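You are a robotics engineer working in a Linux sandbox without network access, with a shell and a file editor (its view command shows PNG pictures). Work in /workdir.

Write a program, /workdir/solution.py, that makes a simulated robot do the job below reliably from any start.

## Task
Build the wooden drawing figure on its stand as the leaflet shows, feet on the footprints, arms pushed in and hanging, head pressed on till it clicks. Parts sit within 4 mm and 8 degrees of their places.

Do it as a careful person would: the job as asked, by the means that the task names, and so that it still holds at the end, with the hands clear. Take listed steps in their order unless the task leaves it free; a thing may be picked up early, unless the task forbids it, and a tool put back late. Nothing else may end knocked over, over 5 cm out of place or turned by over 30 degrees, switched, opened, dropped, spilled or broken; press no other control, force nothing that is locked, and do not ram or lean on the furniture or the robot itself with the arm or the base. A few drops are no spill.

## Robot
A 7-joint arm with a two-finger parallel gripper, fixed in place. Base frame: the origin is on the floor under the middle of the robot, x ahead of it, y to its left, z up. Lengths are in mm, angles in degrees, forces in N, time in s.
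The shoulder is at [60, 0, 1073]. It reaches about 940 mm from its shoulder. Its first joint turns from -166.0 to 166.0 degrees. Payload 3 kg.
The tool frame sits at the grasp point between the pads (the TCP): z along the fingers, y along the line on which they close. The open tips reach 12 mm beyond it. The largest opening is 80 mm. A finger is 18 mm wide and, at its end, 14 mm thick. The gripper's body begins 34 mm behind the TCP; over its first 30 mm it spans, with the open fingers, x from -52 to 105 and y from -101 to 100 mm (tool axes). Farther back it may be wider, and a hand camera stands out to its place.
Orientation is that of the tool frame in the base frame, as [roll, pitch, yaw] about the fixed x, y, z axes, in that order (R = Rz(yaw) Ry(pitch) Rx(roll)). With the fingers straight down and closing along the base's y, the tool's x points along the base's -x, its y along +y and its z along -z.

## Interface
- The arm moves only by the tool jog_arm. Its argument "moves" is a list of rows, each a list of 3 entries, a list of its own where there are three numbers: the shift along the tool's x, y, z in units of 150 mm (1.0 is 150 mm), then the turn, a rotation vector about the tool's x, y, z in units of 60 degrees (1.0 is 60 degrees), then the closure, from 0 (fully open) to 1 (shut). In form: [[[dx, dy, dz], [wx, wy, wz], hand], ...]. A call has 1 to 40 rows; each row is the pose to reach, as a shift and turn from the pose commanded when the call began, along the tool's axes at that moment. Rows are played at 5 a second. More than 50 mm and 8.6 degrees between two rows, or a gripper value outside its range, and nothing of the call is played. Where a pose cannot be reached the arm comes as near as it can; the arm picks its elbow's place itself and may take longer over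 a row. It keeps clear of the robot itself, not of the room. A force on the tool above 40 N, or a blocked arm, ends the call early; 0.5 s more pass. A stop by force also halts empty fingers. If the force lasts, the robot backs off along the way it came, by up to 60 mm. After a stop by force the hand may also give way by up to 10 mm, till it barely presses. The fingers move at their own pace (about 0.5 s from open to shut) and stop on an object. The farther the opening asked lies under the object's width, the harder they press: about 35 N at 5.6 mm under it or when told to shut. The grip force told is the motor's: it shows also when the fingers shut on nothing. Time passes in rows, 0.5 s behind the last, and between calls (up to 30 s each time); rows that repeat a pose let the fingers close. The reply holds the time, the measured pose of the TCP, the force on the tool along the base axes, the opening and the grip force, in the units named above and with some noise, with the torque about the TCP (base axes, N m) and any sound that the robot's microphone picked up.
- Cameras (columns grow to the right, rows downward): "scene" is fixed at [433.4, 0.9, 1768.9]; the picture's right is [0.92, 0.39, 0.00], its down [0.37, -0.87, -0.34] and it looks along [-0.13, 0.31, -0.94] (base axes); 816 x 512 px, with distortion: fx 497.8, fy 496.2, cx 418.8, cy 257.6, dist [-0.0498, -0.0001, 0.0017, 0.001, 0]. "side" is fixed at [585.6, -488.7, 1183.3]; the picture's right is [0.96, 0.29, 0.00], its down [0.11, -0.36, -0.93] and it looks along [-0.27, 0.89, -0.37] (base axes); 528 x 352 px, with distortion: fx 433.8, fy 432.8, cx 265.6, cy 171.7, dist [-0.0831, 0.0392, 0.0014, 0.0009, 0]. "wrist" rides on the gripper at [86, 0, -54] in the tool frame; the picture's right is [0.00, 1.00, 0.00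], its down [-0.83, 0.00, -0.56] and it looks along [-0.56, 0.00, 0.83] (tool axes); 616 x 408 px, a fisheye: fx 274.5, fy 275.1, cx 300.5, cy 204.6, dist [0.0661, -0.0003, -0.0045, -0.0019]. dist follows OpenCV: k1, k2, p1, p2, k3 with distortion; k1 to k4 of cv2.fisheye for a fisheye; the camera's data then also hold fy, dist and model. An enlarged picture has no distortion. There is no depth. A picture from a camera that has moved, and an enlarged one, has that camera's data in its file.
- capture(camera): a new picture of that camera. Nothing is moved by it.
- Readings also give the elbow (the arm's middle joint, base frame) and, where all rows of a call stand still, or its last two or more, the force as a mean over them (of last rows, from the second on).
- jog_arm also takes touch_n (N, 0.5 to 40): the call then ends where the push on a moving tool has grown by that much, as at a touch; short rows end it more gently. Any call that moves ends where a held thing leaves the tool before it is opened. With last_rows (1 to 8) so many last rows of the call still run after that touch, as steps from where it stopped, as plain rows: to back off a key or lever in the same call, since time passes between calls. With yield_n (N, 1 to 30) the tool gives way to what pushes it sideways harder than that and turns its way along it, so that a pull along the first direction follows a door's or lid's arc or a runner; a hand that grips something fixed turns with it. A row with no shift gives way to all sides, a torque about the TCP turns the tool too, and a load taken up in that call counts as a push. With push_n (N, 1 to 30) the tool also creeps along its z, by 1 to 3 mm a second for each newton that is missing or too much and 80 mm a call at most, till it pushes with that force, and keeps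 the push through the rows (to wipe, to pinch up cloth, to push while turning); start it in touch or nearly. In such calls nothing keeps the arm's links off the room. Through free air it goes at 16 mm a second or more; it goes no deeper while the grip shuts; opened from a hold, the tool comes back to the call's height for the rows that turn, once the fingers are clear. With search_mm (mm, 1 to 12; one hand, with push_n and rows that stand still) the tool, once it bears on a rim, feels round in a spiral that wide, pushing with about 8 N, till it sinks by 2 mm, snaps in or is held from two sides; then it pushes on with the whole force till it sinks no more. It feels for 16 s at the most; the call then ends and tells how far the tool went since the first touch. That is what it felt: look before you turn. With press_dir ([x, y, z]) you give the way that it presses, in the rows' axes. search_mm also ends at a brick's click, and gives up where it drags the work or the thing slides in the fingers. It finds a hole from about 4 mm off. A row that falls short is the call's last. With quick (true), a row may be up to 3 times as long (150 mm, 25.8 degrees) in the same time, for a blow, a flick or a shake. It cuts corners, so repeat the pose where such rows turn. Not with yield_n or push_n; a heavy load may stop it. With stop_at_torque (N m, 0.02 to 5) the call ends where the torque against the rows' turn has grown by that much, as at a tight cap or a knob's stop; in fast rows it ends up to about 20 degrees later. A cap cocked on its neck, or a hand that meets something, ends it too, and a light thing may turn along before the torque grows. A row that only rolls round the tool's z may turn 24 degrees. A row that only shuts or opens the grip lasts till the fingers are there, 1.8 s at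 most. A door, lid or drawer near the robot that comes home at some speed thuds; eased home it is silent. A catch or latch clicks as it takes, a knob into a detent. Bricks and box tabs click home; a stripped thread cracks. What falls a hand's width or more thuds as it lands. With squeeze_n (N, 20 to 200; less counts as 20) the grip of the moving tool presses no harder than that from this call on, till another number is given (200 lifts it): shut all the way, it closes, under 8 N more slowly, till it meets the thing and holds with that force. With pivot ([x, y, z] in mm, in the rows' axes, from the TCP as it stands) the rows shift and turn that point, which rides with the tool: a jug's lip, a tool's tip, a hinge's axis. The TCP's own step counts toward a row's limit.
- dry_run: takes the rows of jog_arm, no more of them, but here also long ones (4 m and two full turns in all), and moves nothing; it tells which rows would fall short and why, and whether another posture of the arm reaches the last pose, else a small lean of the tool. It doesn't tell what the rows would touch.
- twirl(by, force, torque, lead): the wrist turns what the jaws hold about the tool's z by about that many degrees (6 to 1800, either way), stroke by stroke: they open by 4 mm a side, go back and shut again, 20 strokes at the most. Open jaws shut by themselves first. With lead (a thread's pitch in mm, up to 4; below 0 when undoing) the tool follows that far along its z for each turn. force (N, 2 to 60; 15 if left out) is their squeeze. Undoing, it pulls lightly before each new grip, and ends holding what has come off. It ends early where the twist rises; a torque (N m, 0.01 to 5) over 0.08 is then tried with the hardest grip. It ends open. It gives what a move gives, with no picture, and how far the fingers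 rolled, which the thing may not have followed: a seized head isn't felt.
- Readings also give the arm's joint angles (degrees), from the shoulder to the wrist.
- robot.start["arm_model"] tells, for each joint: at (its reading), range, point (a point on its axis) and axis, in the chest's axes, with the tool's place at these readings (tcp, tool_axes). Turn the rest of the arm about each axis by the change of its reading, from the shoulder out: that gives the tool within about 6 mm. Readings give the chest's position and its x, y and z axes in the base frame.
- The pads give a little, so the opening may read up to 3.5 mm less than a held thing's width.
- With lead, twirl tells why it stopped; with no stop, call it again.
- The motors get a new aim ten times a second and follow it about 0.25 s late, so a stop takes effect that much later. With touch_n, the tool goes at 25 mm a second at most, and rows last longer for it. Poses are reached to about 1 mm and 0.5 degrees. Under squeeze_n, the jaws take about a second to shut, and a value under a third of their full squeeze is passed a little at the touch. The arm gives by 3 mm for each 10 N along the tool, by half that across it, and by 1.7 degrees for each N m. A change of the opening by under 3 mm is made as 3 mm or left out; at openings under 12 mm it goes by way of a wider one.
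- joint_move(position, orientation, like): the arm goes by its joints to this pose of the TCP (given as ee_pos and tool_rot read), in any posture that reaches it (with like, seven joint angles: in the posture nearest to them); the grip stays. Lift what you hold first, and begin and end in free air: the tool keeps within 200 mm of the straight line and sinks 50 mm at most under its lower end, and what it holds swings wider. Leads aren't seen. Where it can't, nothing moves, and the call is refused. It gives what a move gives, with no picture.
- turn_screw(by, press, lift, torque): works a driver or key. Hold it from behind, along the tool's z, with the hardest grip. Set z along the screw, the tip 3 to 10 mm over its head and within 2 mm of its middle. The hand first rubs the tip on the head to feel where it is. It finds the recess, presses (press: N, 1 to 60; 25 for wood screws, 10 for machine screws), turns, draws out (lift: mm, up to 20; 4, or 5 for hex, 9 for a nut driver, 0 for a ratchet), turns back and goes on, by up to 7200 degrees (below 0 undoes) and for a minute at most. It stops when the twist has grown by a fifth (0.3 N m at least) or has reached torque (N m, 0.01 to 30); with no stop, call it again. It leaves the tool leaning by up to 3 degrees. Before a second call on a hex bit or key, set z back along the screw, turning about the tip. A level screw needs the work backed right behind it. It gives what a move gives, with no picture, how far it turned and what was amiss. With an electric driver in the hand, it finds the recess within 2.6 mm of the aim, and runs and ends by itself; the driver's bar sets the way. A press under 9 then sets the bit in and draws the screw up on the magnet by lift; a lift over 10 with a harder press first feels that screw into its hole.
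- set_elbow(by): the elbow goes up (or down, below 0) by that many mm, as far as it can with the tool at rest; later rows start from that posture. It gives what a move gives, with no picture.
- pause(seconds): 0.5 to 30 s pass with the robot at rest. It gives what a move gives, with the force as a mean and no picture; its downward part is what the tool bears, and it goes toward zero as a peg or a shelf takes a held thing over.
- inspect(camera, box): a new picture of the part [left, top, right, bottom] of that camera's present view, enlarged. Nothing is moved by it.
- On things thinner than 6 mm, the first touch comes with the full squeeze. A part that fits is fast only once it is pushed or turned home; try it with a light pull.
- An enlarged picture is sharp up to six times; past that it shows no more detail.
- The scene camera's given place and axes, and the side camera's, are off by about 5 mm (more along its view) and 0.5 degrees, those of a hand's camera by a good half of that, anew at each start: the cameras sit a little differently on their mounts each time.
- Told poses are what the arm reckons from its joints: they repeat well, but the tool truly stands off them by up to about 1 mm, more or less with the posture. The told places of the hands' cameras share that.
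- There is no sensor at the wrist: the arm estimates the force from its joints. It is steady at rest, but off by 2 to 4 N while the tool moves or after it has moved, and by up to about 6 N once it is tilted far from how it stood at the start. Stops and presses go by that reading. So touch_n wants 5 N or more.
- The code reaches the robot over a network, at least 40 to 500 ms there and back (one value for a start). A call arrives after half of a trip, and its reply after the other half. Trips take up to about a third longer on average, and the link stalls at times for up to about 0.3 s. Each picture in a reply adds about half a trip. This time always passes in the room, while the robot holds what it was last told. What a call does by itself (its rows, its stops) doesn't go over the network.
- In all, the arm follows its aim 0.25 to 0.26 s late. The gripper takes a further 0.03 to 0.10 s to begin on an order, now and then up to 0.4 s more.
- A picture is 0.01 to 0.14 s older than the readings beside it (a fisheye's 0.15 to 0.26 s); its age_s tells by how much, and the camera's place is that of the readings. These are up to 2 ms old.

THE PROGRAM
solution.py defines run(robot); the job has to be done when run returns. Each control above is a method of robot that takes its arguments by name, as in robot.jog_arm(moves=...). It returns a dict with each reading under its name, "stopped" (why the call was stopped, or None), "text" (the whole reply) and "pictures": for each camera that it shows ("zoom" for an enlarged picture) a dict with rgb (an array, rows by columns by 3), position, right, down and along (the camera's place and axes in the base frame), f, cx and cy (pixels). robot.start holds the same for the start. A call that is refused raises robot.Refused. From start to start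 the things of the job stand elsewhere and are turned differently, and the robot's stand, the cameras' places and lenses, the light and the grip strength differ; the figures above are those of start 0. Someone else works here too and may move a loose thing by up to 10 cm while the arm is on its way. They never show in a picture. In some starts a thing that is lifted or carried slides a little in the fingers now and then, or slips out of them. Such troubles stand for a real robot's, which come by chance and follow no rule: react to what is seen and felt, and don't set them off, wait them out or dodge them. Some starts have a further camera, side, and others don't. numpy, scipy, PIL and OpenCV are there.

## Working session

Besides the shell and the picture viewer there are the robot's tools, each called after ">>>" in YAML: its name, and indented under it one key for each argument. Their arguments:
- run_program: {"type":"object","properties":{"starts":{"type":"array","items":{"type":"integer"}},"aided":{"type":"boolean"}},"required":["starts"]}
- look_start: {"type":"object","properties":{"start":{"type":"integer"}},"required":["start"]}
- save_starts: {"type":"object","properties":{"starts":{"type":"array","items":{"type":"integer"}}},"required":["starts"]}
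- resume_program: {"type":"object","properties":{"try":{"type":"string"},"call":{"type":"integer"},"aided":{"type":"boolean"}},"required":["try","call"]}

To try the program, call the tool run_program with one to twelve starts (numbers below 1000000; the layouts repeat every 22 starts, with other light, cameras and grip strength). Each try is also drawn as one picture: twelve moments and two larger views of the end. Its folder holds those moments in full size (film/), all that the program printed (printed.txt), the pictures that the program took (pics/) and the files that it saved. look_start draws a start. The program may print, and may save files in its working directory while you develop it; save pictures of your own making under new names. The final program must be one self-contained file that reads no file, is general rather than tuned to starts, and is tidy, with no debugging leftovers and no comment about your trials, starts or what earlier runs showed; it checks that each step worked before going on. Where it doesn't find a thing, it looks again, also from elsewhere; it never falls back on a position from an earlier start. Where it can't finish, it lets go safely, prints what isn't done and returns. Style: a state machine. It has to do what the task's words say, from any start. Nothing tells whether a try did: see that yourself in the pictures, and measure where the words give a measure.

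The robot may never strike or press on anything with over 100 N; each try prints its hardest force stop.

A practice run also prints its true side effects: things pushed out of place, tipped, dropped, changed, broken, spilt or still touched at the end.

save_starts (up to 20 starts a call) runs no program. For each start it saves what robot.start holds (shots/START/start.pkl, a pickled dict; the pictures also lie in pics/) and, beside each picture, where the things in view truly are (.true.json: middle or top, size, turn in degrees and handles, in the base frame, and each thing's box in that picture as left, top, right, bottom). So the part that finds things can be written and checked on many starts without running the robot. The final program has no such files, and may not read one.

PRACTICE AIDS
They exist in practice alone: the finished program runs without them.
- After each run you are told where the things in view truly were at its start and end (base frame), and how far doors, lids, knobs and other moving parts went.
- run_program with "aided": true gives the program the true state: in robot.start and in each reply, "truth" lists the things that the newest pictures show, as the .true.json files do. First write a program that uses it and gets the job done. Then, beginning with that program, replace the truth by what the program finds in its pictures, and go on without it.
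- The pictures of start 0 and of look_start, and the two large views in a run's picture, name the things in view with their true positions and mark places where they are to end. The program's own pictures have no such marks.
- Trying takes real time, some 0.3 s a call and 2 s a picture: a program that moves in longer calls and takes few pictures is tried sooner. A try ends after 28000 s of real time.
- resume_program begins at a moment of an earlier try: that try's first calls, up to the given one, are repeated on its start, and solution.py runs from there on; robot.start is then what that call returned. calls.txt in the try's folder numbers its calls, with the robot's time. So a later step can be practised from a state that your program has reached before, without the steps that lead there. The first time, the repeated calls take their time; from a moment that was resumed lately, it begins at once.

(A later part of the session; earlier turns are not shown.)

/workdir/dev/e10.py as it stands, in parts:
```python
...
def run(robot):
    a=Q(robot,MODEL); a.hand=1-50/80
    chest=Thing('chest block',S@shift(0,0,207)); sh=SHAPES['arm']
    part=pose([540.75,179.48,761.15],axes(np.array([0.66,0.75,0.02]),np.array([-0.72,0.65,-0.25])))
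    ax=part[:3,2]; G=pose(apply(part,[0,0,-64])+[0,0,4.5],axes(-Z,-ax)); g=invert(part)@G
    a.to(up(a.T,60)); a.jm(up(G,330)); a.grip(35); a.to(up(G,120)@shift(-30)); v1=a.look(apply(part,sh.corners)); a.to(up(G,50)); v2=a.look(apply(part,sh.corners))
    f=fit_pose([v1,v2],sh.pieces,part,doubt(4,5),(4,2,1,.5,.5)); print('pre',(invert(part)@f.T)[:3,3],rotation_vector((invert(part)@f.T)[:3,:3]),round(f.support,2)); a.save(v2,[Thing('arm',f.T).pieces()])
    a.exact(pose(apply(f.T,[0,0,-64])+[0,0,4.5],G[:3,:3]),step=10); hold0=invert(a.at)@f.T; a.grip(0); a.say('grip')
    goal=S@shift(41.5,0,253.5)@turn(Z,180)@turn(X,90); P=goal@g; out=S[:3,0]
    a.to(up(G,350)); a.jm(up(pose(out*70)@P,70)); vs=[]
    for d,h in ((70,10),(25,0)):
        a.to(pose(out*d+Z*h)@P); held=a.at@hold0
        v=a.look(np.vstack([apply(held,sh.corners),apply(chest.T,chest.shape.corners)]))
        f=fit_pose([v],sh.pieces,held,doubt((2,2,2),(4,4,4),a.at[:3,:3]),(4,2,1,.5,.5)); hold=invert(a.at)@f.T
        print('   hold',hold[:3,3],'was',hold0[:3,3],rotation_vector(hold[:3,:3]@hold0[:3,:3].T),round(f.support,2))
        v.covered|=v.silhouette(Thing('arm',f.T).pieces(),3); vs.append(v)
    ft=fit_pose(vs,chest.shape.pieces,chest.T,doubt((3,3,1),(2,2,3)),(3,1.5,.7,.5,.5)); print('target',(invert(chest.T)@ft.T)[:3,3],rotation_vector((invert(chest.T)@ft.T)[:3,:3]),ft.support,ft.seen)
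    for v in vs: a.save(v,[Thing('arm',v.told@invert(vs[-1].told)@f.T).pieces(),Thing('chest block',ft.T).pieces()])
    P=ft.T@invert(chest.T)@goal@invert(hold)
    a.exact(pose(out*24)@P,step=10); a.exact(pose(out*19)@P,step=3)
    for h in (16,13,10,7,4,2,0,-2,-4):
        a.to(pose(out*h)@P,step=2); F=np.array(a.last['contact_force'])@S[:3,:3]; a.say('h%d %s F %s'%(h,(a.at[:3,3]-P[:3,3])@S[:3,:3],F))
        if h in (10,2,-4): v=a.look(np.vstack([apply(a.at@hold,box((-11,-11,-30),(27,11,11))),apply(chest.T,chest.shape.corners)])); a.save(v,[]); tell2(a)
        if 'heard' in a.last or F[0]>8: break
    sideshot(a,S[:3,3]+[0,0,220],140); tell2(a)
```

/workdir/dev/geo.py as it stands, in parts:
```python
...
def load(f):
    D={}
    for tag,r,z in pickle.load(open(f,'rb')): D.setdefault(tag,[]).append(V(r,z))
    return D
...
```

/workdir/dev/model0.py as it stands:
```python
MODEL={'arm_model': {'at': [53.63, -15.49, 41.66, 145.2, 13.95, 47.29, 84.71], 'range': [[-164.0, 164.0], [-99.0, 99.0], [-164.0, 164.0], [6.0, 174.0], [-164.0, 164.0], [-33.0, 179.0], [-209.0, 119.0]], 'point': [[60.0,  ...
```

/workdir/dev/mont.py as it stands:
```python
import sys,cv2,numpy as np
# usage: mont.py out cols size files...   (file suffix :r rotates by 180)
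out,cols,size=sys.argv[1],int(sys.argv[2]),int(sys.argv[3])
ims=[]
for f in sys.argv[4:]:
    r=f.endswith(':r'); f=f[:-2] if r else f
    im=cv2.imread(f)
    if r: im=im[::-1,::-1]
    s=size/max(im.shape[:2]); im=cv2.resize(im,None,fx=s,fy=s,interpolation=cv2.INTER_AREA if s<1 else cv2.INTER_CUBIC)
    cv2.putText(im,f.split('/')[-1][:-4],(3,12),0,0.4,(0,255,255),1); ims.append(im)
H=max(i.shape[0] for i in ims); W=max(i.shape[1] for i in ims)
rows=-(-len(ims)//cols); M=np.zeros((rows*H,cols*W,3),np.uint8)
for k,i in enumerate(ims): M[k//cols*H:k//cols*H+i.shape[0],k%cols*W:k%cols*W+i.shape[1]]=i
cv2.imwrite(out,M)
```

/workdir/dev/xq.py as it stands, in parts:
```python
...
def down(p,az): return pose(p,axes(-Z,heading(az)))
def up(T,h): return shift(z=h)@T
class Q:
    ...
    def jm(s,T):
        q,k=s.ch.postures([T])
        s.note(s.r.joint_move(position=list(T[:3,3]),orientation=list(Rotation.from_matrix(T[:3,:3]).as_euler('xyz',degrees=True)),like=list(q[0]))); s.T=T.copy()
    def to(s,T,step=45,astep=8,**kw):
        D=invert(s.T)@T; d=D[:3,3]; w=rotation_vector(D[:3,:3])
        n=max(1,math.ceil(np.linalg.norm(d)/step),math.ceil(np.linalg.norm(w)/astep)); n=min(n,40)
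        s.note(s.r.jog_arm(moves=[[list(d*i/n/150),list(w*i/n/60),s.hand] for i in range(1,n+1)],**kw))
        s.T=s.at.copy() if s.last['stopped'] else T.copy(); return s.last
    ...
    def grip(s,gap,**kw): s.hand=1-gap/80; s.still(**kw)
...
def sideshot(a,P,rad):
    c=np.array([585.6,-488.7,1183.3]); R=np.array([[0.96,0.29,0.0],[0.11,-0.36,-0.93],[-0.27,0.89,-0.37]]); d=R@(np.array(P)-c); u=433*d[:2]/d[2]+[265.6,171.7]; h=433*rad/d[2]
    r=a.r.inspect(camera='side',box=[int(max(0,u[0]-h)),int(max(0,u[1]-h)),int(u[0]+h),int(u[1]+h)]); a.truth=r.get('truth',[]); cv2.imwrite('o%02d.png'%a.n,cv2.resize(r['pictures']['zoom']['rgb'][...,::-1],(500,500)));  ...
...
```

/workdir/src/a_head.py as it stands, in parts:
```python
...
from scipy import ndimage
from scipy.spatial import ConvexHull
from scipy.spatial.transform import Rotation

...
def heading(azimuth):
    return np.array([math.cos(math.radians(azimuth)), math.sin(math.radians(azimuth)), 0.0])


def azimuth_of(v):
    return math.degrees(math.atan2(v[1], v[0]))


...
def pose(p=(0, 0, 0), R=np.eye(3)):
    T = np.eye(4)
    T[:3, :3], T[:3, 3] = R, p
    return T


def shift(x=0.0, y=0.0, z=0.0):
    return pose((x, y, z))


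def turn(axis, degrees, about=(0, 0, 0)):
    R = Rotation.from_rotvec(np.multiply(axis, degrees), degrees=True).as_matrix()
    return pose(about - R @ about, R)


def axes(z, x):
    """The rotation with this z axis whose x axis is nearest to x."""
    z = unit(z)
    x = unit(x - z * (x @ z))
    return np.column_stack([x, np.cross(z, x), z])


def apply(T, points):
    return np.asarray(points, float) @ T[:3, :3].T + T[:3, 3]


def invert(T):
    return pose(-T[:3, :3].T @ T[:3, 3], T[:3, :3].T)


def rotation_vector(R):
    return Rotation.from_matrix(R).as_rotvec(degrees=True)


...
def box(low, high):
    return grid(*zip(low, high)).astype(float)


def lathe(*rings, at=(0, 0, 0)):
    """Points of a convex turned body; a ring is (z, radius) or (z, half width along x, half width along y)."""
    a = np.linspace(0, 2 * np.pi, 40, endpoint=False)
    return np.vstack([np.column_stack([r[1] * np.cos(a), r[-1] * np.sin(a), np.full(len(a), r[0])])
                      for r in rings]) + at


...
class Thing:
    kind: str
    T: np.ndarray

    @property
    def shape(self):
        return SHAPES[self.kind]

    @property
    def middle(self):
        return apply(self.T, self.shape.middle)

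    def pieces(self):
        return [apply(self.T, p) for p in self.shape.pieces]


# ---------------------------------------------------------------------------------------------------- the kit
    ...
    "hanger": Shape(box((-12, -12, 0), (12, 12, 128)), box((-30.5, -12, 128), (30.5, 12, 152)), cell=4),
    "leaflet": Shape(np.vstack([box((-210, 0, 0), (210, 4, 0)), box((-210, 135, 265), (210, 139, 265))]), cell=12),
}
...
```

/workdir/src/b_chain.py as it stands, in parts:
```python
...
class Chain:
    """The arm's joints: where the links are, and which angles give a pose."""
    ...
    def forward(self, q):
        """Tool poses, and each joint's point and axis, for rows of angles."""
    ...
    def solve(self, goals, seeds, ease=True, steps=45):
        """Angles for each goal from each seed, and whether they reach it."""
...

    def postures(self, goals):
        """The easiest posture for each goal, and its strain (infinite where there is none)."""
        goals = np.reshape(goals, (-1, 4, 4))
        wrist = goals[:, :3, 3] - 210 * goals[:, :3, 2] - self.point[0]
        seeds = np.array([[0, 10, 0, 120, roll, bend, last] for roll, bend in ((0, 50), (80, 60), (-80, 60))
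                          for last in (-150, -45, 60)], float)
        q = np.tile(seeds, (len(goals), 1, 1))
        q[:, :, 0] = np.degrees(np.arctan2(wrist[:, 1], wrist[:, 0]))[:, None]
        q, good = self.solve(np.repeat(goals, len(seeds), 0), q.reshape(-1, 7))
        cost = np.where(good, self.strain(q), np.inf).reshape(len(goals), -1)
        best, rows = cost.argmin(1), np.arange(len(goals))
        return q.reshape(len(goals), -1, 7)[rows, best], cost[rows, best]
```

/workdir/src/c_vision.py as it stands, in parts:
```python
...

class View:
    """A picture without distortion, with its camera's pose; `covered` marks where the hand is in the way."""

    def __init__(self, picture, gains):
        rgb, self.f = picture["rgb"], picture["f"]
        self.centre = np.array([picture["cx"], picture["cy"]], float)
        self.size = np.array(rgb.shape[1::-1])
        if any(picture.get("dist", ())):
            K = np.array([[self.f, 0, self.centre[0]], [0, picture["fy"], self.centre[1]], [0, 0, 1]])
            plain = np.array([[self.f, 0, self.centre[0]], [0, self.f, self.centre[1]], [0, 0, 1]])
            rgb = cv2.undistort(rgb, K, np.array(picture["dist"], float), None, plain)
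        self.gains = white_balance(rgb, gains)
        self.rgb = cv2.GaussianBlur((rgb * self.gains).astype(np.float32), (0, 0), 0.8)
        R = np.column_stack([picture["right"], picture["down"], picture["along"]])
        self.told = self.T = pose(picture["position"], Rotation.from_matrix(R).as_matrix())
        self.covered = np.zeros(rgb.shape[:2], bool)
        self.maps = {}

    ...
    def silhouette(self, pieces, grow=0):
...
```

View /tmp/m.png

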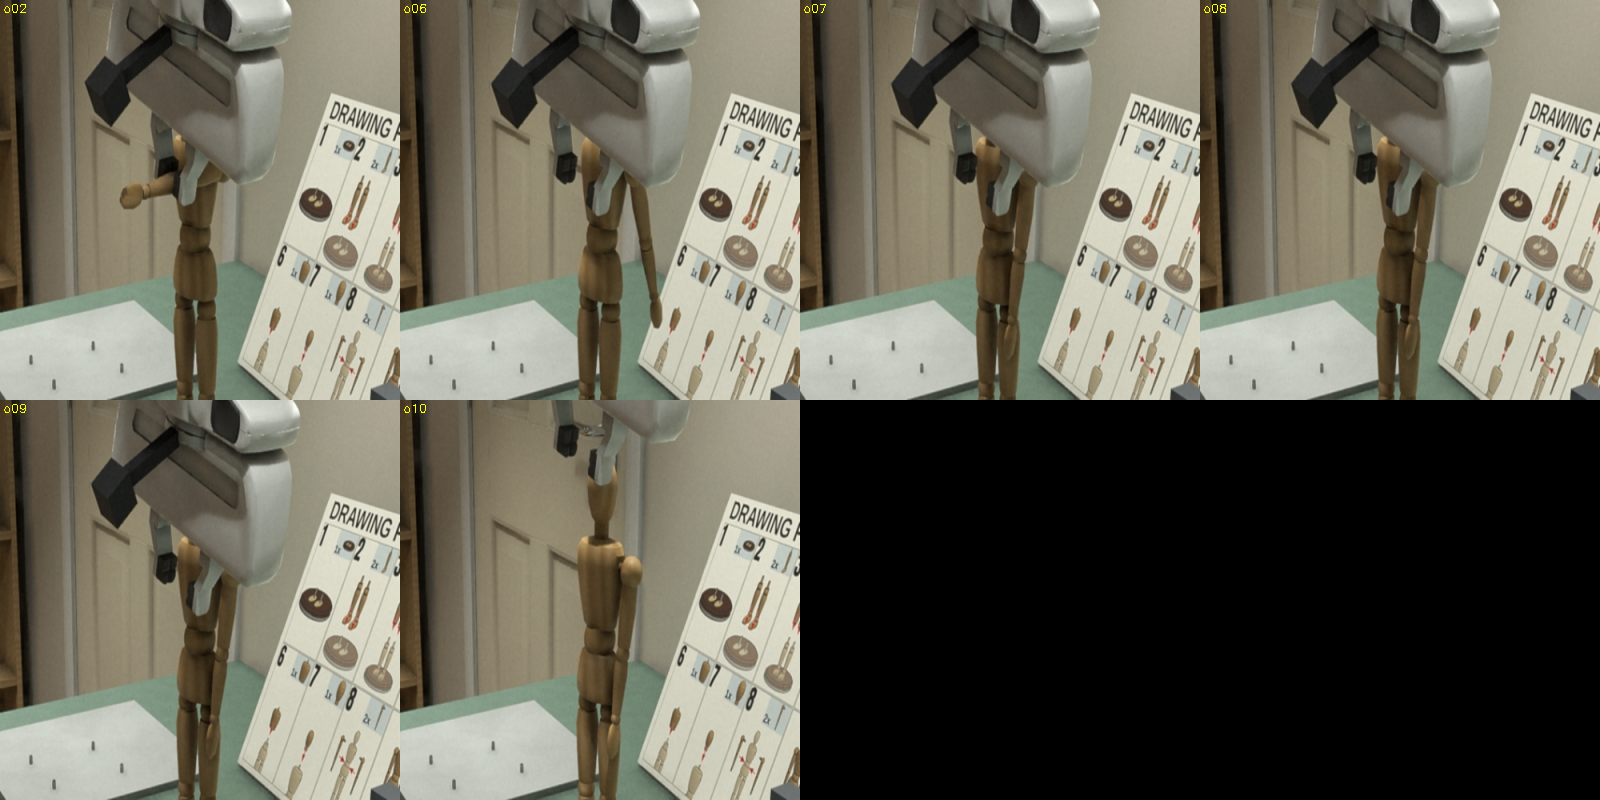

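```bash
cd /workdir; cat > dev/e12.py <<'EOF'
def run(robot):
    a=Q(robot,MODEL); a.hand=1; a.to(up(a.T,100)); a.grip(0)
    base=down([290,540,741.5],135)
    for ax,ang,h in ((Y,0,12),(Y,35,16),(Y,50,20),(Y,62,30),(Y,-25,14),(Y,-40,30),(X,25,15),(X,-25,15)):
        T=base@turn(ax,ang); a.to(up(a.T,max(0,950-a.T[2,3]))); a.jm(up(T,230)); a.to(up(T,h+22),step=30,touch_n=10); a.to(up(T,0),step=2,touch_n=7)
        print(ax,ang,'down in tool',(-a.at[2,:3]).round(3),'height',round(a.at[2,3]-741.5,1),a.last['contact_force'],(a.last['stopped'] or '')[:20])
        if ang in(50,-40): sideshot(a,a.at[:3,3]+[0,0,40],130)
    a.to(up(a.T,100))
EOF
cat src/a_head.py src/b_chain.py src/c_vision.py dev/xq.py dev/model0.py dev/e12.py > solution.py; python3 -c "import solution"; cat dev/model0.py; cd dev; cat > t2.py <<'EOF'
from lib import *
for n in range(16):
    s=pickle.load(open(f'../shots/{n}/start.pkl','rb')); th={}
    for f in glob.glob(f'../shots/{n}/pics/*.true.json'):
        d=json.load(open(f)); 
        for t in (d if isinstance(d,list) else d['things']): th[t['name']]=t
    S=np.array(th['figure stand']['centre']) if 'figure stand' in th else None
    out=[]
    ref=[t for k,t in th.items() if 'leaflet' in k or 'board' in k]
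    print(n,'ee',s['ee_pos'],s['tool_rot'][2],'chest',s['chest position'],'cams',list(s['pictures']),'stand',S, th.get('figure stand',{}).get('yaw'))
    print('    ',[(t['name'][:4],t['centre'],t['yaw'],t['size'] if 'leaf' in t['name'] else '') for t in ref],[k for k in th if not k.startswith(('wooden','figure','leg','body','drawing'))])
EOF
python3 t2.py
```

```text
MODEL={'arm_model': {'at': [53.63, -15.49, 41.66, 145.2, 13.95, 47.29, 84.71], 'range': [[-164.0, 164.0], [-99.0, 99.0], [-164.0, 164.0], [6.0, 174.0], [-164.0, 164.0], [-33.0, 179.0], [-209.0, 119.0]], 'point': [[60.0, 0.0, 0.0], [60.0, 0.0, 0.0], [10.0, -67.9, 304.5], [1.0, 12.4, 321.0], [12.5, 349.5, 119.7], [12.5, 349.5, 119.7], [20.6, 437.2, 12.8]], 'axis': [[0.0, 0.0, 1.0], [-0.8052, 0.5931, 0.0], [-0.1584, -0.215, 0.9637], [-0.9814, -0.0727, -0.1775], [0.0683, 0.7324, -0.6775], [-0.9957, 0.0927, -0.0001], [0.0002, 0.0011, -1.0]], 'slides': [False, False, False, False, False, False, False], 'tcp': [20.7, 437.4, -87.2], 'tool_axes': [[-1.0, 0.0005, -0.0002], [0.0005, 1.0, 0.0011], [0.0002, 0.0011, -1.0]]}, 'chest position': [-0.1, 0.1, 1073.1]}
0 ee [20.7, 437.3, 985.9] 180.0 chest [-0.1, 0.1, 1073.1] cams ['scene', 'wrist', 'side'] stand [384. 360. 761.] -32.0
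     [('leg ', [140.0, 642.0, 749.0], -45.0, '')] []
1 ee [83.1, 464.3, 1033.0] -179.8 chest [0.2, 0.1, 1073.1] cams ['scene', 'wrist', 'side'] stand [395. 489. 761.] -28.0
     [('leg ', [175.0, 748.0, 749.0], -45.0, '')] []
2 ee [533.5, 1.6, 1039.7] 179.9 chest [-0.1, -0.1, 1073.1] cams ['scene', 'wrist', 'side'] stand [481. 146. 761.] -112.0
     [('body', [496.0, -119.0, 820.0], -85.0, ''), ('draw', [791.0, 200.0, 873.0], -89.0, [420.0, 193.0, 265.0])] []
3 ee [383.8, 296.9, 1016.0] -179.9 chest [-0.1, -0.1, 1073.1] cams ['scene', 'wrist', 'side'] stand [643. 126. 761.] -94.0
     [('leg ', [603.0, 505.0, 749.0], -90.0, '')] []
4 ee [382.3, 282.2, 1084.2] -180.0 chest [-0.1, -0.1, 1072.9] cams ['scene', 'wrist', 'side'] stand [646. -39. 761.] -87.0
     [('leg ', [653.0, 305.0, 749.0], -90.0, '')] []
5 ee [409.5, 114.9, 1015.3] -180.0 chest [0.1, 0.0, 1072.9] cams ['scene', 'wrist', 'side'] stand [506. -13. 761.] -96.0
     [('leg ', [503.0, 355.0, 749.0], -90.0, ''), ('draw', [785.0, 36.0, 873.0], -89.0, [420.0, 193.0, 265.0])] []
6 ee [462.4, 81.0, 1054.8] -180.0 chest [-0.0, 0.0, 1073.1] cams ['scene', 'wrist', 'side'] stand [410. 378. 761.] -38.0
     [('body', [577.0, 191.0, 820.0], -48.0, '')] []
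7 ee [-83.8, 499.1, 1050.2] 180.0 chest [0.0, 0.1, 1073.0] cams ['scene', 'wrist', 'side'] stand [278. 391. 761.] -39.0
     [('leg ', [69.0, 642.0, 749.0], -45.0, '')] []
8 ee [290.2, 473.4, 1054.8] 180.0 chest [0.1, -0.1, 1072.9] cams ['scene', 'wrist', 'side'] stand [705.  91. 761.] -92.0
     [] []
9 ee [168.6, 444.5, 1046.0] -180.0 chest [-0.1, -0.2, 1072.9] cams ['scene', 'wrist', 'side'] stand [405. 469. 761.] -45.0
     [('leg ', [175.0, 677.0, 749.0], -45.0, '')] []
10 ee [-138.7, 463.0, 1070.0] -180.0 chest [0.1, -0.0, 1072.9] cams ['scene', 'wrist', 'side'] stand [306. 438. 761.] -63.0
     [] []
11 ee [180.9, 509.0, 985.2] 180.0 chest [-0.1, 0.0, 1073.0] cams ['scene', 'wrist', 'side'] stand [442. 400. 761.] -39.0
     [('leg ', [211.0, 642.0, 749.0], -45.0, '')] []
12 ee [241.2, 336.7, 982.8] -180.0 chest [-0.2, -0.1, 1072.9] cams ['scene', 'wrist', 'side'] stand [463. 385. 761.] -47.0
     [('leg ', [211.0, 642.0, 749.0], -45.0, '')] []
13 ee [387.1, 136.5, 1087.6] 180.0 chest [-0.0, 0.2, 1072.8] cams ['scene', 'wrist', 'side'] stand [421. 420. 761.] -57.0
     [('body', [616.0, 238.0, 820.0], -49.0, '')] []
14 ee [392.4, -155.7, 1089.0] -180.0 chest [0.0, -0.0, 1073.1] cams ['scene', 'wrist', 'side'] stand [527.  87. 761.] -96.0
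     [('body', [531.0, -217.0, 820.0], -93.0, '')] []
15 ee [259.7, 429.9, 1016.4] 180.0 chest [-0.0, -0.0, 1073.1] cams ['scene', 'wrist', 'side'] stand [355. 459. 761.] -64.0
     [('leg ', [140.0, 713.0, 749.0], -45.0, ''), ('body', [581.0, 267.0, 820.0], -51.0, ''), ('draw', [605.0, 654.0, 873.0], -46.0, [420.0, 193.0, 265.0])] []
```

>>> resume_program:
  try: "012_start0"
  call: 176

```text
start 0: the program ran to its end; ended at 362 s after 37 calls; force stops 0; side effects: none; picture: runs/015_start0/film.png
truly, at the start (base frame, mm): figure stand middle [384.0, 360.0, 761.0], turned -32.0 degrees; wooden lower leg middle [187.0, 592.0, 799.0], turned 89.0 degrees; wooden thigh middle [117.0, 540.0, 791.0], turned -82.0 degrees; wooden arm middle [524.0, 243.0, 756.0], turned -102.0 degrees; wooden lower leg middle [174.0, 711.0, 799.0], turned -113.0 degrees; wooden thigh middle [86.0, 738.0, 791.0], turned 71.0 degrees; wooden arm middle [494.0, 141.0, 756.0], turned 138.0 degrees; wooden hip block middle [636.0, 153.0, 784.0], turned -63.0 degrees; wooden waist ball middle [133.0, 461.0, 758.0], turned -126.0 degrees; wooden chest block middle [593.0, 50.0, 786.0], turned -36.0 degrees; wooden head middle [529.0, 103.0, 762.0], turned 14.0 degrees; leg parts board middle [140.0, 642.0, 749.0], turned -45.0 degrees
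truly, at the end (base frame, mm): figure stand middle [381.0, 359.0, 761.0], turned -29.0 degrees; wooden lower leg middle [359.0, 358.0, 812.0], turned -35.0 degrees; wooden thigh middle [366.0, 368.0, 888.0], turned -115.0 degrees; wooden arm middle [524.0, 243.0, 756.0], turned -102.0 degrees; wooden lower leg middle [389.0, 342.0, 812.0], turned -35.0 degrees; wooden thigh middle [396.0, 353.0, 888.0], turned -139.0 degrees; wooden arm middle [494.0, 141.0, 756.0], turned 138.0 degrees; wooden hip block middle [381.0, 361.0, 952.0], turned -26.0 degrees; wooden waist ball middle [381.0, 361.0, 960.0], turned 33.0 degrees; wooden chest block middle [381.0, 362.0, 1006.0], turned 10.0 degrees; wooden head middle [382.0, 362.0, 1057.0], turned -113.0 degrees; leg parts board middle [140.0, 642.0, 749.0], turned -45.0 degrees; drawing figure leaflet middle [580.0, 609.0, 873.0], turned -47.0 degrees
[0. 1. 0.] 0 down in tool [-0. -0.  1.] height 11.1 [1.1, -1.7, -0.1] stopped in row 14: t
[0. 1. 0.] 35 down in tool [-0.57  0.    0.82] height 13.8 [0.2, -1.7, 2.4] stopped in row 15: t
[0. 1. 0.] 50 down in tool [-0.77 -0.    0.64] height 13.3 [0.0, -3.3, 4.4] stopped in row 18: t
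[0. 1. 0.] 62 down in tool [-0.88 -0.    0.47] height 23.8 [0.9, -2.6, 1.8] stopped in row 18: t
[0. 1. 0.] -25 down in tool [0.42 0.   0.91] height 13.5 [0.2, -1.4, 0.2] stopped in row 14: t
[0. 1. 0.] -40 down in tool [0.64 0.   0.77] height 38.8 [-0.8, -0.4, 0.8] stopped in row 9: th
[1. 0. 0.] 25 down in tool [-0.    0.42  0.91] height 15.5 [0.3, -1.7, 0.5] stopped in row 14: t
[1. 0. 0.] -25 down in tool [-0.   -0.42  0.91] height 15.6 [0.3, -2.4, 2.1] stopped in row 13: t
```

```bash
cd /workdir; python3 dev/mont.py /tmp/m.png 2 600 runs/015_start0/o0*.png; python3 dev/mont.py /tmp/m2.png 4 480 $(for n in 1 2 3 4 7 8 10 14; do echo shots/$n/pics/000_scene.png; done); ls shots/1/pics
```

```text
000_scene.json
000_scene.png
000_scene.true.json
000_side.json
000_side.png
000_side.true.json
000_wrist.json
000_wrist.png
000_wrist.true.json
```

View /tmp/m.png

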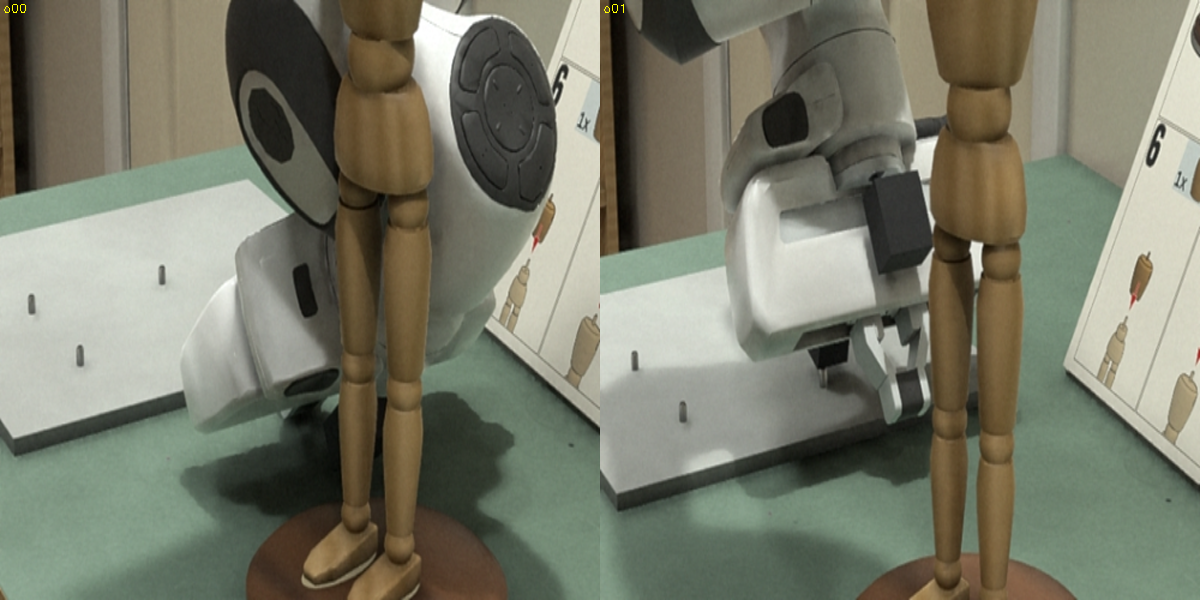

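View /tmp/m2.png

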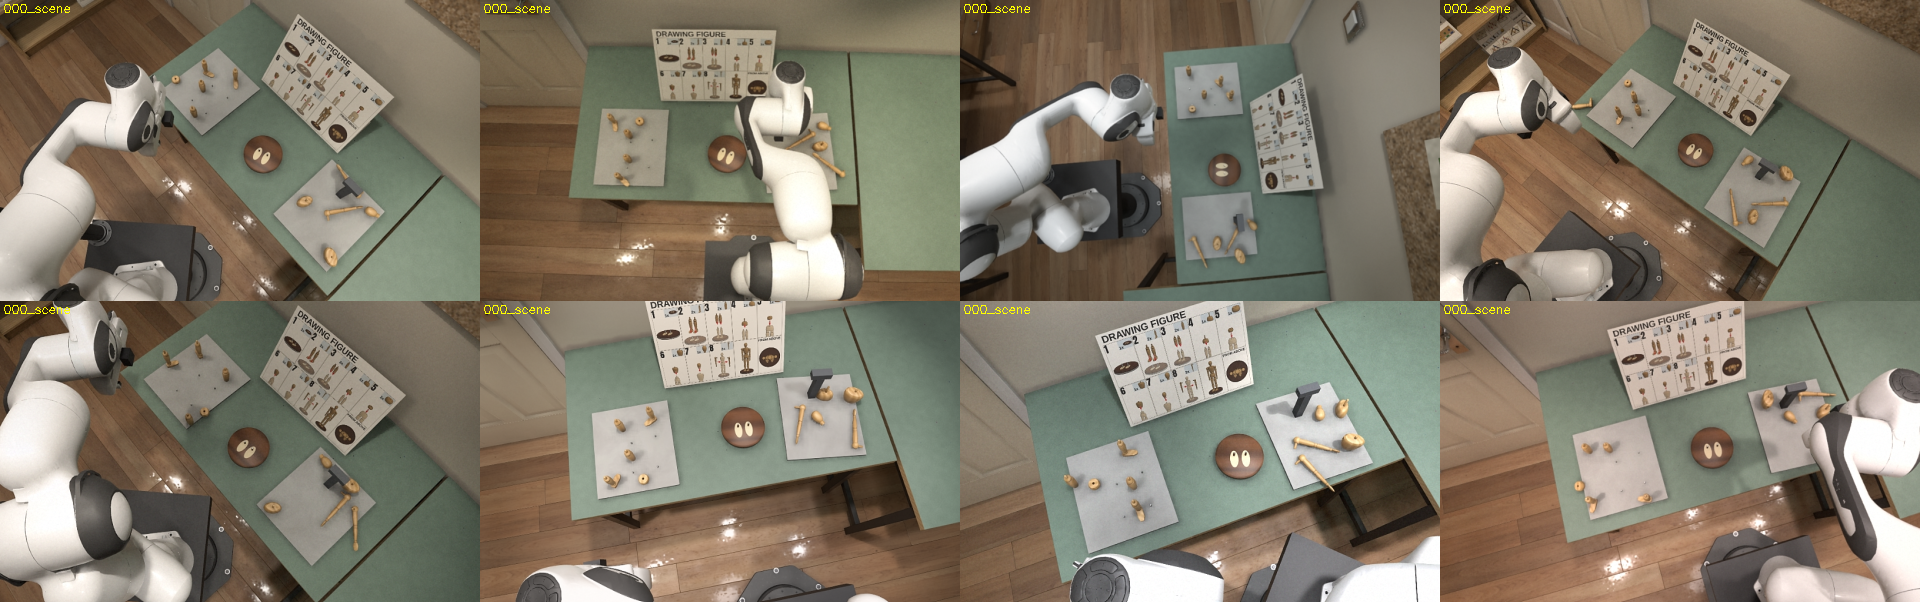

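```bash
cd /workdir; python3 - <<'EOF'
import re
s=open('src/a_head.py').read()
s=s.replace("from scipy.spatial import ConvexHull\n","from scipy.spatial import ConvexHull, cKDTree\n")
s=s.replace('''def turn(axis''','''def moved(T, by):
    return pose(by) @ T


def turn(axis''')
s=s.replace('''def apply(T, points):
    return np.asarray(points, float) @ T[:3, :3].T + T[:3, 3]
''','''def apply(T, points):
    """Points moved by a pose, or by each of several poses."""
    moved_points = np.asarray(points, float) @ np.swapaxes(T[..., :3, :3], -1, -2)
    return moved_points + (T[:3, 3] if T.ndim == 2 else T[:, None, :3, 3])
''')
s=s.replace('''    def pieces(self):
        return [apply(self.T, p) for p in self.shape.pieces]
''','''    @property
    def corners(self):
        return apply(self.T, self.shape.corners)

    @property
    def pieces(self):
        return [apply(self.T, p) for p in self.shape.pieces]

    @property
    def skin(self):
        return apply(self.T, self.shape.skin)
''')
s=s.replace("box((-210, 135, 265), (210, 139, 265))","box((-210, 189, 265), (210, 193, 265))")
open('src/a_head.py','w').write(s)
EOF
sed -i 's/\.pieces()/.pieces/g' dev/*.py
cat > src/e_room.py <<'EOF'


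# ---------------------------------------------------------------------------------------------------- the room

def hand_boxes(gap, margin):
    """The hand as boxes (low and high corner in the tool frame, for y >= 0), grown by `margin` safety margins."""
    y = gap / 2
    boxes = np.array([[-9, y, -8, 9, y + 14, 11.4, 2], [-10, y + 1, -21, 10, y + 21, -8, 2.5],
                      [-11, y + 1, -34, 11, y + 27, -21, 3], [-46, -9, -45, 33, 103, -34, 6],
                      [-52, -9, -105, 36, 103, -45, 6], [30, -9, -110, 105, 26, -37, 6],
                      [-80, -9, -165, 80, 80, -102, 10]])
    return boxes[:, :3] - margin * boxes[:, 6:], boxes[:, 3:6] + margin * boxes[:, 6:]


def hand_pieces(gap, margin=1):
    return [box(low, high) * [1, side, 1] for low, high in zip(*hand_boxes(gap, margin)) for side in (1, -1)]


def hand_distance(tools, gap, points, margin=1):
    """For each tool pose, how far the hand stays from the points (about; below 0 it hits one)."""
    tools = np.reshape(tools, (-1, 4, 4)).astype(np.float32)
    nearest = np.full(len(tools), 99.0)
    low, high = (corner.astype(np.float32) for corner in hand_boxes(gap, margin))
    for number, tool in enumerate(tools):
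        local = ((points.astype(np.float32) - tool[:3, 3]) @ tool[:3, :3]).T
        local[1] = np.abs(local[1])
        local = local[:, (np.abs(local[0]) < 145) & (local[1] < 145) & (local[2] < 50) & (local[2] > -210)]
        if local.size:
            nearest[number] = np.maximum(low[..., None] - local, local - high[..., None]).max(1).min()
    return nearest


class Room:
    """What is known of the table and the things on it."""

    def __init__(self):
        self.table_height = NOMINAL_TABLE_HEIGHT
        self.table = None
        self.stand = self.leaflet = self.hanger = None
        self.boards, self.loose, self.built = [], [], {}
        self.clutter = np.zeros((0, 3))

    def fixtures(self):
        return [thing for thing in (self.stand, self.leaflet, self.hanger) if thing]

    def parts(self):
        return self.loose + list(self.built.values())

    def ground(self, points):
        """The height of what lies under each point: table, board or stand."""
        height = np.full(points.shape[:-1], float(self.table_height))
        for board in self.boards:
            within = np.all(np.abs(apply(invert(board.T), points)[..., :2]) < board.shape.high[:2] + 2, -1)
            height[within] = board.T[2, 3]
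        if self.stand:
            within = np.linalg.norm(points[..., :2] - self.stand.T[:2, 3], axis=-1) < self.stand.shape.high[0] + 2
            height[within] = self.stand.T[2, 3]
        return height

    def headroom(self, points):
        """How far points are above the ground and before the wall; till the leaflet is seen, above all things."""
        if not self.leaflet:
            return points[..., 2] - self.table_height - TALLEST_THING
        before_wall = self.leaflet.shape.high[1] - apply(invert(self.leaflet.T), points)[..., 1]
        return np.minimum(points[..., 2] - self.ground(points), before_wall)

    def obstacles(self, without=None):
        pins = [apply(board.T, BOARD_PINS) for board in self.boards]
        things = [thing.skin for thing in self.fixtures() + self.parts() if thing is not without]
        return np.vstack([self.clutter] + pins + things)


class Clearance:
    """Tells how near the robot comes to the room's things, leaving one of them out."""

    def __init__(self, room, chain, without=None):
        self.room, self.chain = room, chain
        self.points = np.vstack([room.obstacles(without), np.zeros(3)])
        self.tree = cKDTree(self.points)

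    def of_hand(self, tools, gap, cap=99):
        """The hand's distance from things; -1 where it would touch the ground or the wall."""
        tools = np.reshape(tools, (-1, 4, 4))
        above = self.room.headroom(apply(tools, np.vstack(hand_pieces(gap)))).min(1) >= 0
        distance = np.full(len(tools), -1.0)
        if above.any():
            places = tools[above, :3, 3]
            near = np.all((self.points > places.min(0) - 240) & (self.points < places.max(0) + 240), 1)
            distance[above] = hand_distance(tools[above], gap, self.points[near])
        return np.minimum(distance, cap)

    def of_load(self, poses, shape):
        """The distance from things of a carried part at these poses."""
        points = apply(np.reshape(poses, (-1, 4, 4)), shape.skin[::3])
        return np.minimum(self.tree.query(points, distance_upper_bound=60)[0].min(1), 60) - 2

    def of_links(self, q):
        """The distance from things of the wrist and the forearm, taken as balls."""
        tools, joints, directions = self.chain.forward(q)
        elbow, wrist, hinge = joints[:, 3], joints[:, 4], directions[:, 5]
        balls = [(apply(tools, [[0, 0, z]])[:, 0], 62) for z in (-190, -245)]
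        balls += [(wrist + side * hinge, 66) for side in (-65, 0, 65)]
        balls += [(wrist + share * (elbow - wrist), 95) for share in (0.25, 0.5, 0.75, 1)]
        return np.min([np.minimum(self.tree.query(centre)[0], self.room.headroom(centre)) - radius
                       for centre, radius in balls], 0)
EOF
cat > src/f_hand.py <<'EOF'


# ---------------------------------------------------------------------------------------------------- the robot

class Trouble(Exception):
    """A step went otherwise than planned."""


class Hand:
    """Moves the robot's tool, takes pictures with its camera and keeps its latest readings."""

    def __init__(self, robot):
        self.robot, self.chain = robot, Chain(robot.start)
        self.heard, self.closure, self.holding = [], 0.0, False
        self.note(robot.start)
        self.aim = self.at
        self.lens = robot.start["pictures"]["wrist"]
        self.camera = invert(self.at) @ camera_pose(self.lens)
        self.mount, self.gains = np.eye(4), np.ones(3)

    def note(self, reply):
        self.at = pose(reply["ee_pos"], Rotation.from_euler("xyz", reply["tool_rot"], degrees=True).as_matrix())
        self.q, self.gap = np.array(reply["joint angles"], float), reply["finger_gap"]
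        self.stopped = reply.get("stopped")
        self.heard.append(str(reply.get("heard", "")))

    def order(self, control, aim, **arguments):
        try:
            self.note(control(**arguments))
        except self.robot.Refused as refusal:
            raise Trouble(f"the robot refused a move: {refusal}") from refusal
        self.aim = self.at if self.stopped else aim
        if self.holding and self.gap < 3:
            raise Trouble("the part slipped out of the fingers")

    def slide(self, goal, step=40, touch=None, pivot=(0, 0, 0)):
        """Goes straight to a pose. With `touch` (N), tells whether a touch ended the move."""
        change = invert(self.aim) @ goal
        way, twist = apply(change, pivot) - pivot, rotation_vector(change[:3, :3])
        count = int(np.clip(max(np.linalg.norm(change[:3, 3]) / step, np.linalg.norm(twist) / 6) + 1, 1, 40))
        rows = [[list(way * i / count / 150), list(twist * i / count / 60), self.closure] for i in range(1, count + 1)]
        options = {"touch_n": touch} if touch else {}
        if any(pivot):
            options["pivot"] = list(pivot)
        self.order(self.robot.jog_arm, goal, moves=rows, **options)
        if self.stopped and not touch:
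            raise Trouble(f"the arm was stopped: {self.stopped}")
        return bool(self.stopped)

    def swing(self, goal, q):
        """Goes to a pose by the joints."""
        angles = Rotation.from_matrix(goal[:3, :3]).as_euler("xyz", degrees=True)
        self.order(self.robot.joint_move, goal, position=list(goal[:3, 3]), orientation=list(angles), like=list(q))
        if self.stopped:
            raise Trouble(f"the arm was stopped: {self.stopped}")

    def stay(self, **options):
        self.order(self.robot.jog_arm, self.aim, moves=[[[0, 0, 0], [0, 0, 0], self.closure]] * 2, **options)

    def set_gap(self, gap):
        self.holding, self.closure = False, float(np.clip(1 - gap / 80, 0, 1))
        self.stay()

    def feel_for_hole(self, force):
        """Presses down and feels round in a spiral till the held part sinks."""
        self.stay(push_n=force, search_mm=4, press_dir=list(-self.aim[2, :3]))
        self.aim = self.at

    def wait(self, seconds):
        self.order(self.robot.pause, self.aim, seconds=seconds)

    def viewpoint(self, target, azimuth, elevation, distance, lead=8):
        """The tool pose that sees the target from there, `lead` degrees off the picture's middle, clear of the jaws."""
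        place = target + distance * turn(np.cross(heading(azimuth), Z), elevation)[:3, :3] @ heading(azimuth)
        along = -turn(np.cross(heading(azimuth), Z), elevation - lead)[:3, :3] @ heading(azimuth)
        return pose(place, axes(along, heading(azimuth - 90))) @ invert(self.camera)

    def photograph(self, points):
        """An enlarged picture of the hand camera that takes in these points."""
        local = apply(invert(self.at @ self.camera), points)
        off_axis = np.hypot(local[:, 0], local[:, 1]) + 1e-9
        angle = np.arctan2(off_axis, local[:, 2])
        radius = self.lens["f"] * angle * (1 + self.lens["dist"][0] * angle ** 2)
        size = np.array(self.lens["rgb"].shape[1::-1])
        pixels = np.clip(local[:, :2] * (radius / off_axis)[:, None] + [self.lens["cx"], self.lens["cy"]], 0, size)
        half = int(np.clip(np.ptp(pixels, axis=0).max() / 2 + 8, 50, size[1] / 2 - 4))
        middle = np.clip((pixels.min(0) + pixels.max(0)) / 2, half, size - half).astype(int)
        reply = self.robot.inspect(camera="wrist", box=[int(n) for n in (*(middle - half), *(middle + half))])
        view = View(reply["pictures"]["zoom"], self.gains)
        self.gains, view.T = view.gains, view.told @ self.mount
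        view.covered = view.silhouette([apply(self.at, p) for p in hand_pieces(self.gap, 0.5)[:8]], 2)
        return view


class Pilot:
    """Takes the hand through free air, on the lowest way that keeps it and its load clear of all things."""

    def __init__(self, hand, room):
        self.hand, self.room, self.chain = hand, room, hand.chain
        self.load = None

    def clearance(self):
        return Clearance(self.room, self.chain)

    def free_space(self, clearance, tools, q):
        space = np.minimum(clearance.of_hand(tools, self.hand.gap), clearance.of_links(q))
        if self.load:
            poses = tools @ self.load.T
            above = self.room.headroom(apply(poses, self.load.shape.corners)).min(1)
            space = np.minimum(space, np.minimum(clearance.of_load(poses, self.load.shape), above))
        return space

    def leg(self, start, q_start, goal, q_goal):
        """Tool poses and joint angles along a straight line of the joints."""
        count = int(max(np.abs(q_goal - q_start).max() / 1.5, 3))
        share = np.linspace(0, 1, count + 1)[:, None]
        q = q_start + share * (q_goal - q_start)
        tools = self.chain.forward(q)[0]
        tools[:, :3, 3] += (1 - share) * (start - tools[0])[:3, 3] + share * (goal - tools[-1])[:3, 3]
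        tools[-1] = goal
        return tools, q

    def route(self, goal, q_goal):
        """The legs of a clear way to the goal, or None."""
        clearance, ends = self.clearance(), np.array([self.hand.at, goal])
        q_ends = np.array([self.hand.q, q_goal])
        space_at_ends = self.free_space(clearance, ends, q_ends)
        if space_at_ends[1] < 0:
            return None
        low, high = np.sort(ends[:, 2, 3])
        for level in np.r_[np.arange(low, high - 20, 45), high + np.array([0, 25, 50, 80, 120, 170, 230, 300, 380])]:
            raised = np.array([moved(T, Z * max(0, level - T[2, 3])) for T in ends])
            q_raised, reached = self.chain.solve(raised, q_ends, ease=False, steps=20)
            if not reached.all():
                continue
            stops = [(ends[0], q_ends[0])]
            stops += [(raised[i], q_raised[i]) for i in (0, 1) if level > ends[i, 2, 3] + 1] + [(goal, q_goal)]
            legs = [self.leg(*a, *b) for a, b in zip(stops, stops[1:])]
            tools, q = (np.concatenate(column) for column in zip(*legs))
            from_ends = np.linalg.norm(tools[:, None, :3, 3] - ends[:, :3, 3], axis=2)
            wanted = np.minimum(TRANSIT_MARGIN, (space_at_ends - 1.5 + 0.1 * from_ends).min(1))
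            if np.all(self.free_space(clearance, tools, q) >= wanted):
                return legs
        return None

    def travel(self, *goals):
        """Goes to the first of these poses that can be reached, and tells whether there was one."""
        for goal in goals:
            (q,), (strain,) = self.chain.postures(goal, near=self.hand.q)
            legs = self.route(goal, q) if np.isfinite(strain) else None
            if legs:
                for tools, q in legs:
                    pieces = math.ceil(len(q) / 30)
                    for i in np.linspace(0, len(q) - 1, pieces + 1)[1:].astype(int):
                        self.hand.swing(tools[i], q[i])
                return True
        return False

    def look(self, points, azimuth, elevation, distance):
        """A picture of the points from about that direction, or None where the hand can't get there."""
        target = (points.min(0) + points.max(0)) / 2
        options = [(0, 0, 1), (0, 8, 1), (15, 0, 1), (-15, 0, 1), (0, 8, 1.25), (0, -10, 1), (30, 0, 1), (-30, 0, 1)]
        poses = [self.hand.viewpoint(target, azimuth + a, elevation + e, distance * d) for a, e, d in options]
        return self.hand.photograph(points) if self.travel(*poses) else None
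EOF
python3 - <<'EOF'
s=open('/workdir/src/b_chain.py').read()
s=s.replace('''    def postures(self, goals):
        """The easiest posture for each goal, and its strain (infinite where there is none)."""''','''    def postures(self, goals, near=None):
        """The easiest posture for each goal, rather one near these angles, and its strain (infinite where none)."""''')
s=s.replace('''        best, rows = cost.argmin(1), np.arange(len(goals))
''','''        way = 0 if near is None else np.abs(q - near).max(1).reshape(cost.shape) / 200
        best, rows = (cost + way).argmin(1), np.arange(len(goals))
''')
open('/workdir/src/b_chain.py','w').write(s)
s=open('/workdir/src/c_vision.py').read()
s=s.replace('''class View:''','''def camera_pose(picture):
    R = np.column_stack([picture["right"], picture["down"], picture["along"]])
    return pose(picture["position"], Rotation.from_matrix(R).as_matrix())


class View:''')
s=s.replace('''        R = np.column_stack([picture["right"], picture["down"], picture["along"]])
        self.told = self.T = pose(picture["position"], Rotation.from_matrix(R).as_matrix())
''','''        self.told = self.T = camera_pose(picture)
''')
open('/workdir/src/c_vision.py','w').write(s)
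s=open('/workdir/src/a_head.py').read()
s+='''BOARD_PINS = np.zeros((0, 3))

NOMINAL_TABLE_HEIGHT = 741
TALLEST_THING = 280
TRANSIT_MARGIN = 18
'''
open('/workdir/src/a_head.py','w').write(s)
EOF
cat > dev/e13.py <<'EOF'
import json
def run(robot):
    hand=Hand(robot); room=Room(); pilot=Pilot(hand,room)
    th={t['name']:t for t in robot.start['truth']}
    S=np.array(th['figure stand']['centre'])+[0,0,2]; az=azimuth_of(-S); log={}
    hand.slide(moved(hand.at,Z*(1150-hand.at[2,3])))
    n=[0]
    def keep(tag,v):
        if v is None: print('no view',tag); return
        log[tag]=dict(at=hand.at.tolist(),gap=hand.gap,n=n[0]); n[0]+=1
    side=heading(az+90)
    for k,(lat,da) in enumerate(((-250,25),(0,0),(250,-25))):
        c=S+side*lat
        keep('over%d'%k,pilot.look(c+lathe((0,420)),az+da,72,500))
    yaw=-45 if S[1]>250 else -90
    room.leaflet=Thing('leaflet',pose(S+[0,0,-22])@turn(Z,yaw)@shift(-40,165,0))
    for k,(da,el,d) in enumerate(((-100,60,210),(-50,80,240),(0,45,200),(0,85,300),(50,60,180),(110,65,230))):
        keep('cal%d'%k,pilot.look(S+lathe((0,75)),az+da,el,d))
    for z,lat in enumerate((-350,290)):
        c=S+heading(yaw)*lat; a=azimuth_of(-c)
        for k,(da,el) in enumerate(((-75,58),(-20,52),(0,85),(30,55),(85,60))[::1-2*z]):
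            keep('zone%d_%d'%(z,k),pilot.look(c+lathe((0,215),(60,215))-[0,0,15],a+da,el,450))
    json.dump(log,open('log.json','w'))
EOF
cat src/[a-y]_*.py dev/e13.py > solution.py; python3 - <<'EOF'
import sys; sys.path.insert(0,'/workdir')
import pickle, numpy as np, time
import solution as s
np.set_printoptions(precision=2,suppress=True)
class R:
    start=pickle.load(open('/workdir/shots/0/start.pkl','rb'))
h=s.Hand(R); print(h.camera); print(h.viewpoint(np.array([400,0,750.]),180,55.8,200,0))
EOF
```

```text
[[ -0.    -0.83  -0.56  85.6 ]
 [  1.    -0.    -0.    -1.1 ]
 [  0.    -0.56   0.83 -55.5 ]
 [  0.     0.     0.     1.  ]]
[[ -1.    -0.    -0.   373.16]
 [ -0.     1.     0.     1.24]
 [  0.     0.    -1.   859.88]
 [  0.     0.     0.     1.  ]]
```

>>> run_program:
  starts: [4,7]
  aided: true

```text
start 4: the program ran to its end; ended at 74 s after 62 calls; force stops 0; side effects: none; picture: runs/016_start4/film.png
truly, at the start (base frame, mm): figure stand middle [646.0, -39.0, 761.0], turned -87.0 degrees; wooden lower leg middle [570.0, 301.0, 799.0], turned -76.0 degrees; wooden thigh middle [680.0, 304.0, 791.0], turned -121.0 degrees; wooden arm middle [636.0, -389.0, 756.0], turned 36.0 degrees; wooden lower leg middle [531.0, 494.0, 750.0], turned 134.0 degrees; wooden thigh middle [640.0, 250.0, 791.0], turned -18.0 degrees; wooden arm middle [544.0, -292.0, 756.0], turned -49.0 degrees; wooden hip block middle [550.0, -366.0, 784.0], turned -159.0 degrees; wooden waist ball middle [728.0, 387.0, 758.0], turned 60.0 degrees; wooden chest block middle [757.0, -382.0, 786.0], turned 67.0 degrees; wooden head middle [725.0, -234.0, 762.0], turned 89.0 degrees; leg parts board middle [653.0, 305.0, 749.0], turned -90.0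 degrees
truly, at the end (base frame, mm): figure stand middle [646.0, -39.0, 761.0], turned -87.0 degrees; wooden lower leg middle [570.0, 301.0, 799.0], turned -76.0 degrees; wooden thigh middle [680.0, 304.0, 791.0], turned -121.0 degrees; wooden arm middle [636.0, -389.0, 756.0], turned 36.0 degrees; wooden lower leg middle [531.0, 494.0, 750.0], turned 134.0 degrees; wooden thigh middle [640.0, 250.0, 791.0], turned -18.0 degrees; wooden arm middle [544.0, -292.0, 756.0], turned -49.0 degrees; wooden hip block middle [550.0, -366.0, 784.0], turned -159.0 degrees; wooden waist ball middle [728.0, 387.0, 758.0], turned 60.0 degrees; wooden chest block middle [757.0, -382.0, 786.0], turned 67.0 degrees; wooden head middle [725.0, -234.0, 762.0], turned 89.0 degrees; body parts board middle [626.0, -325.0, 820.0], turned -89.0 degrees; drawing figure leaflet middle [940.0, 17.0, 873.0], turned -92.0 degrees

start 7: the program ran to its end; ended at 81 s after 67 calls; force stops 0; side effects: none; picture: runs/016_start7/film.png
truly, at the start (base frame, mm): figure stand middle [278.0, 391.0, 761.0], turned -39.0 degrees; wooden lower leg middle [-27.0, 697.0, 799.0], turned 117.0 degrees; wooden thigh middle [69.0, 467.0, 791.0], turned -110.0 degrees; wooden arm middle [636.0, 144.0, 761.0], turned -170.0 degrees; wooden lower leg middle [65.0, 748.0, 799.0], turned -149.0 degrees; wooden thigh middle [178.0, 646.0, 791.0], turned 73.0 degrees; wooden arm middle [569.0, 201.0, 756.0], turned 139.0 degrees; wooden hip block middle [370.0, 190.0, 784.0], turned 1.0 degrees; wooden waist ball middle [114.0, 508.0, 758.0], turned 149.0 degrees; wooden chest block middle [615.0, 276.0, 786.0], turned 144.0 degrees; wooden head middle [540.0, 359.0, 762.0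], turned 54.0 degrees; leg parts board middle [69.0, 642.0, 749.0], turned -45.0 degrees
truly, at the end (base frame, mm): figure stand middle [278.0, 391.0, 761.0], turned -39.0 degrees; wooden lower leg middle [-27.0, 697.0, 799.0], turned 117.0 degrees; wooden thigh middle [69.0, 467.0, 791.0], turned -110.0 degrees; wooden arm middle [636.0, 144.0, 761.0], turned -170.0 degrees; wooden lower leg middle [65.0, 748.0, 799.0], turned -149.0 degrees; wooden thigh middle [178.0, 646.0, 791.0], turned 73.0 degrees; wooden arm middle [569.0, 201.0, 756.0], turned 139.0 degrees; wooden hip block middle [370.0, 190.0, 784.0], turned 1.0 degrees; wooden waist ball middle [114.0, 508.0, 758.0], turned 149.0 degrees; wooden chest block middle [615.0, 276.0, 786.0], turned 144.0 degrees; wooden head middle [540.0, 359.0, 762.0], turned 54.0 degrees; body parts board middle [514.0, 215.0, 820.0], turned -44.0 degrees; drawing figure leaflet middle [520.0, 600.0, 873.0], turned -42.0 degrees
```

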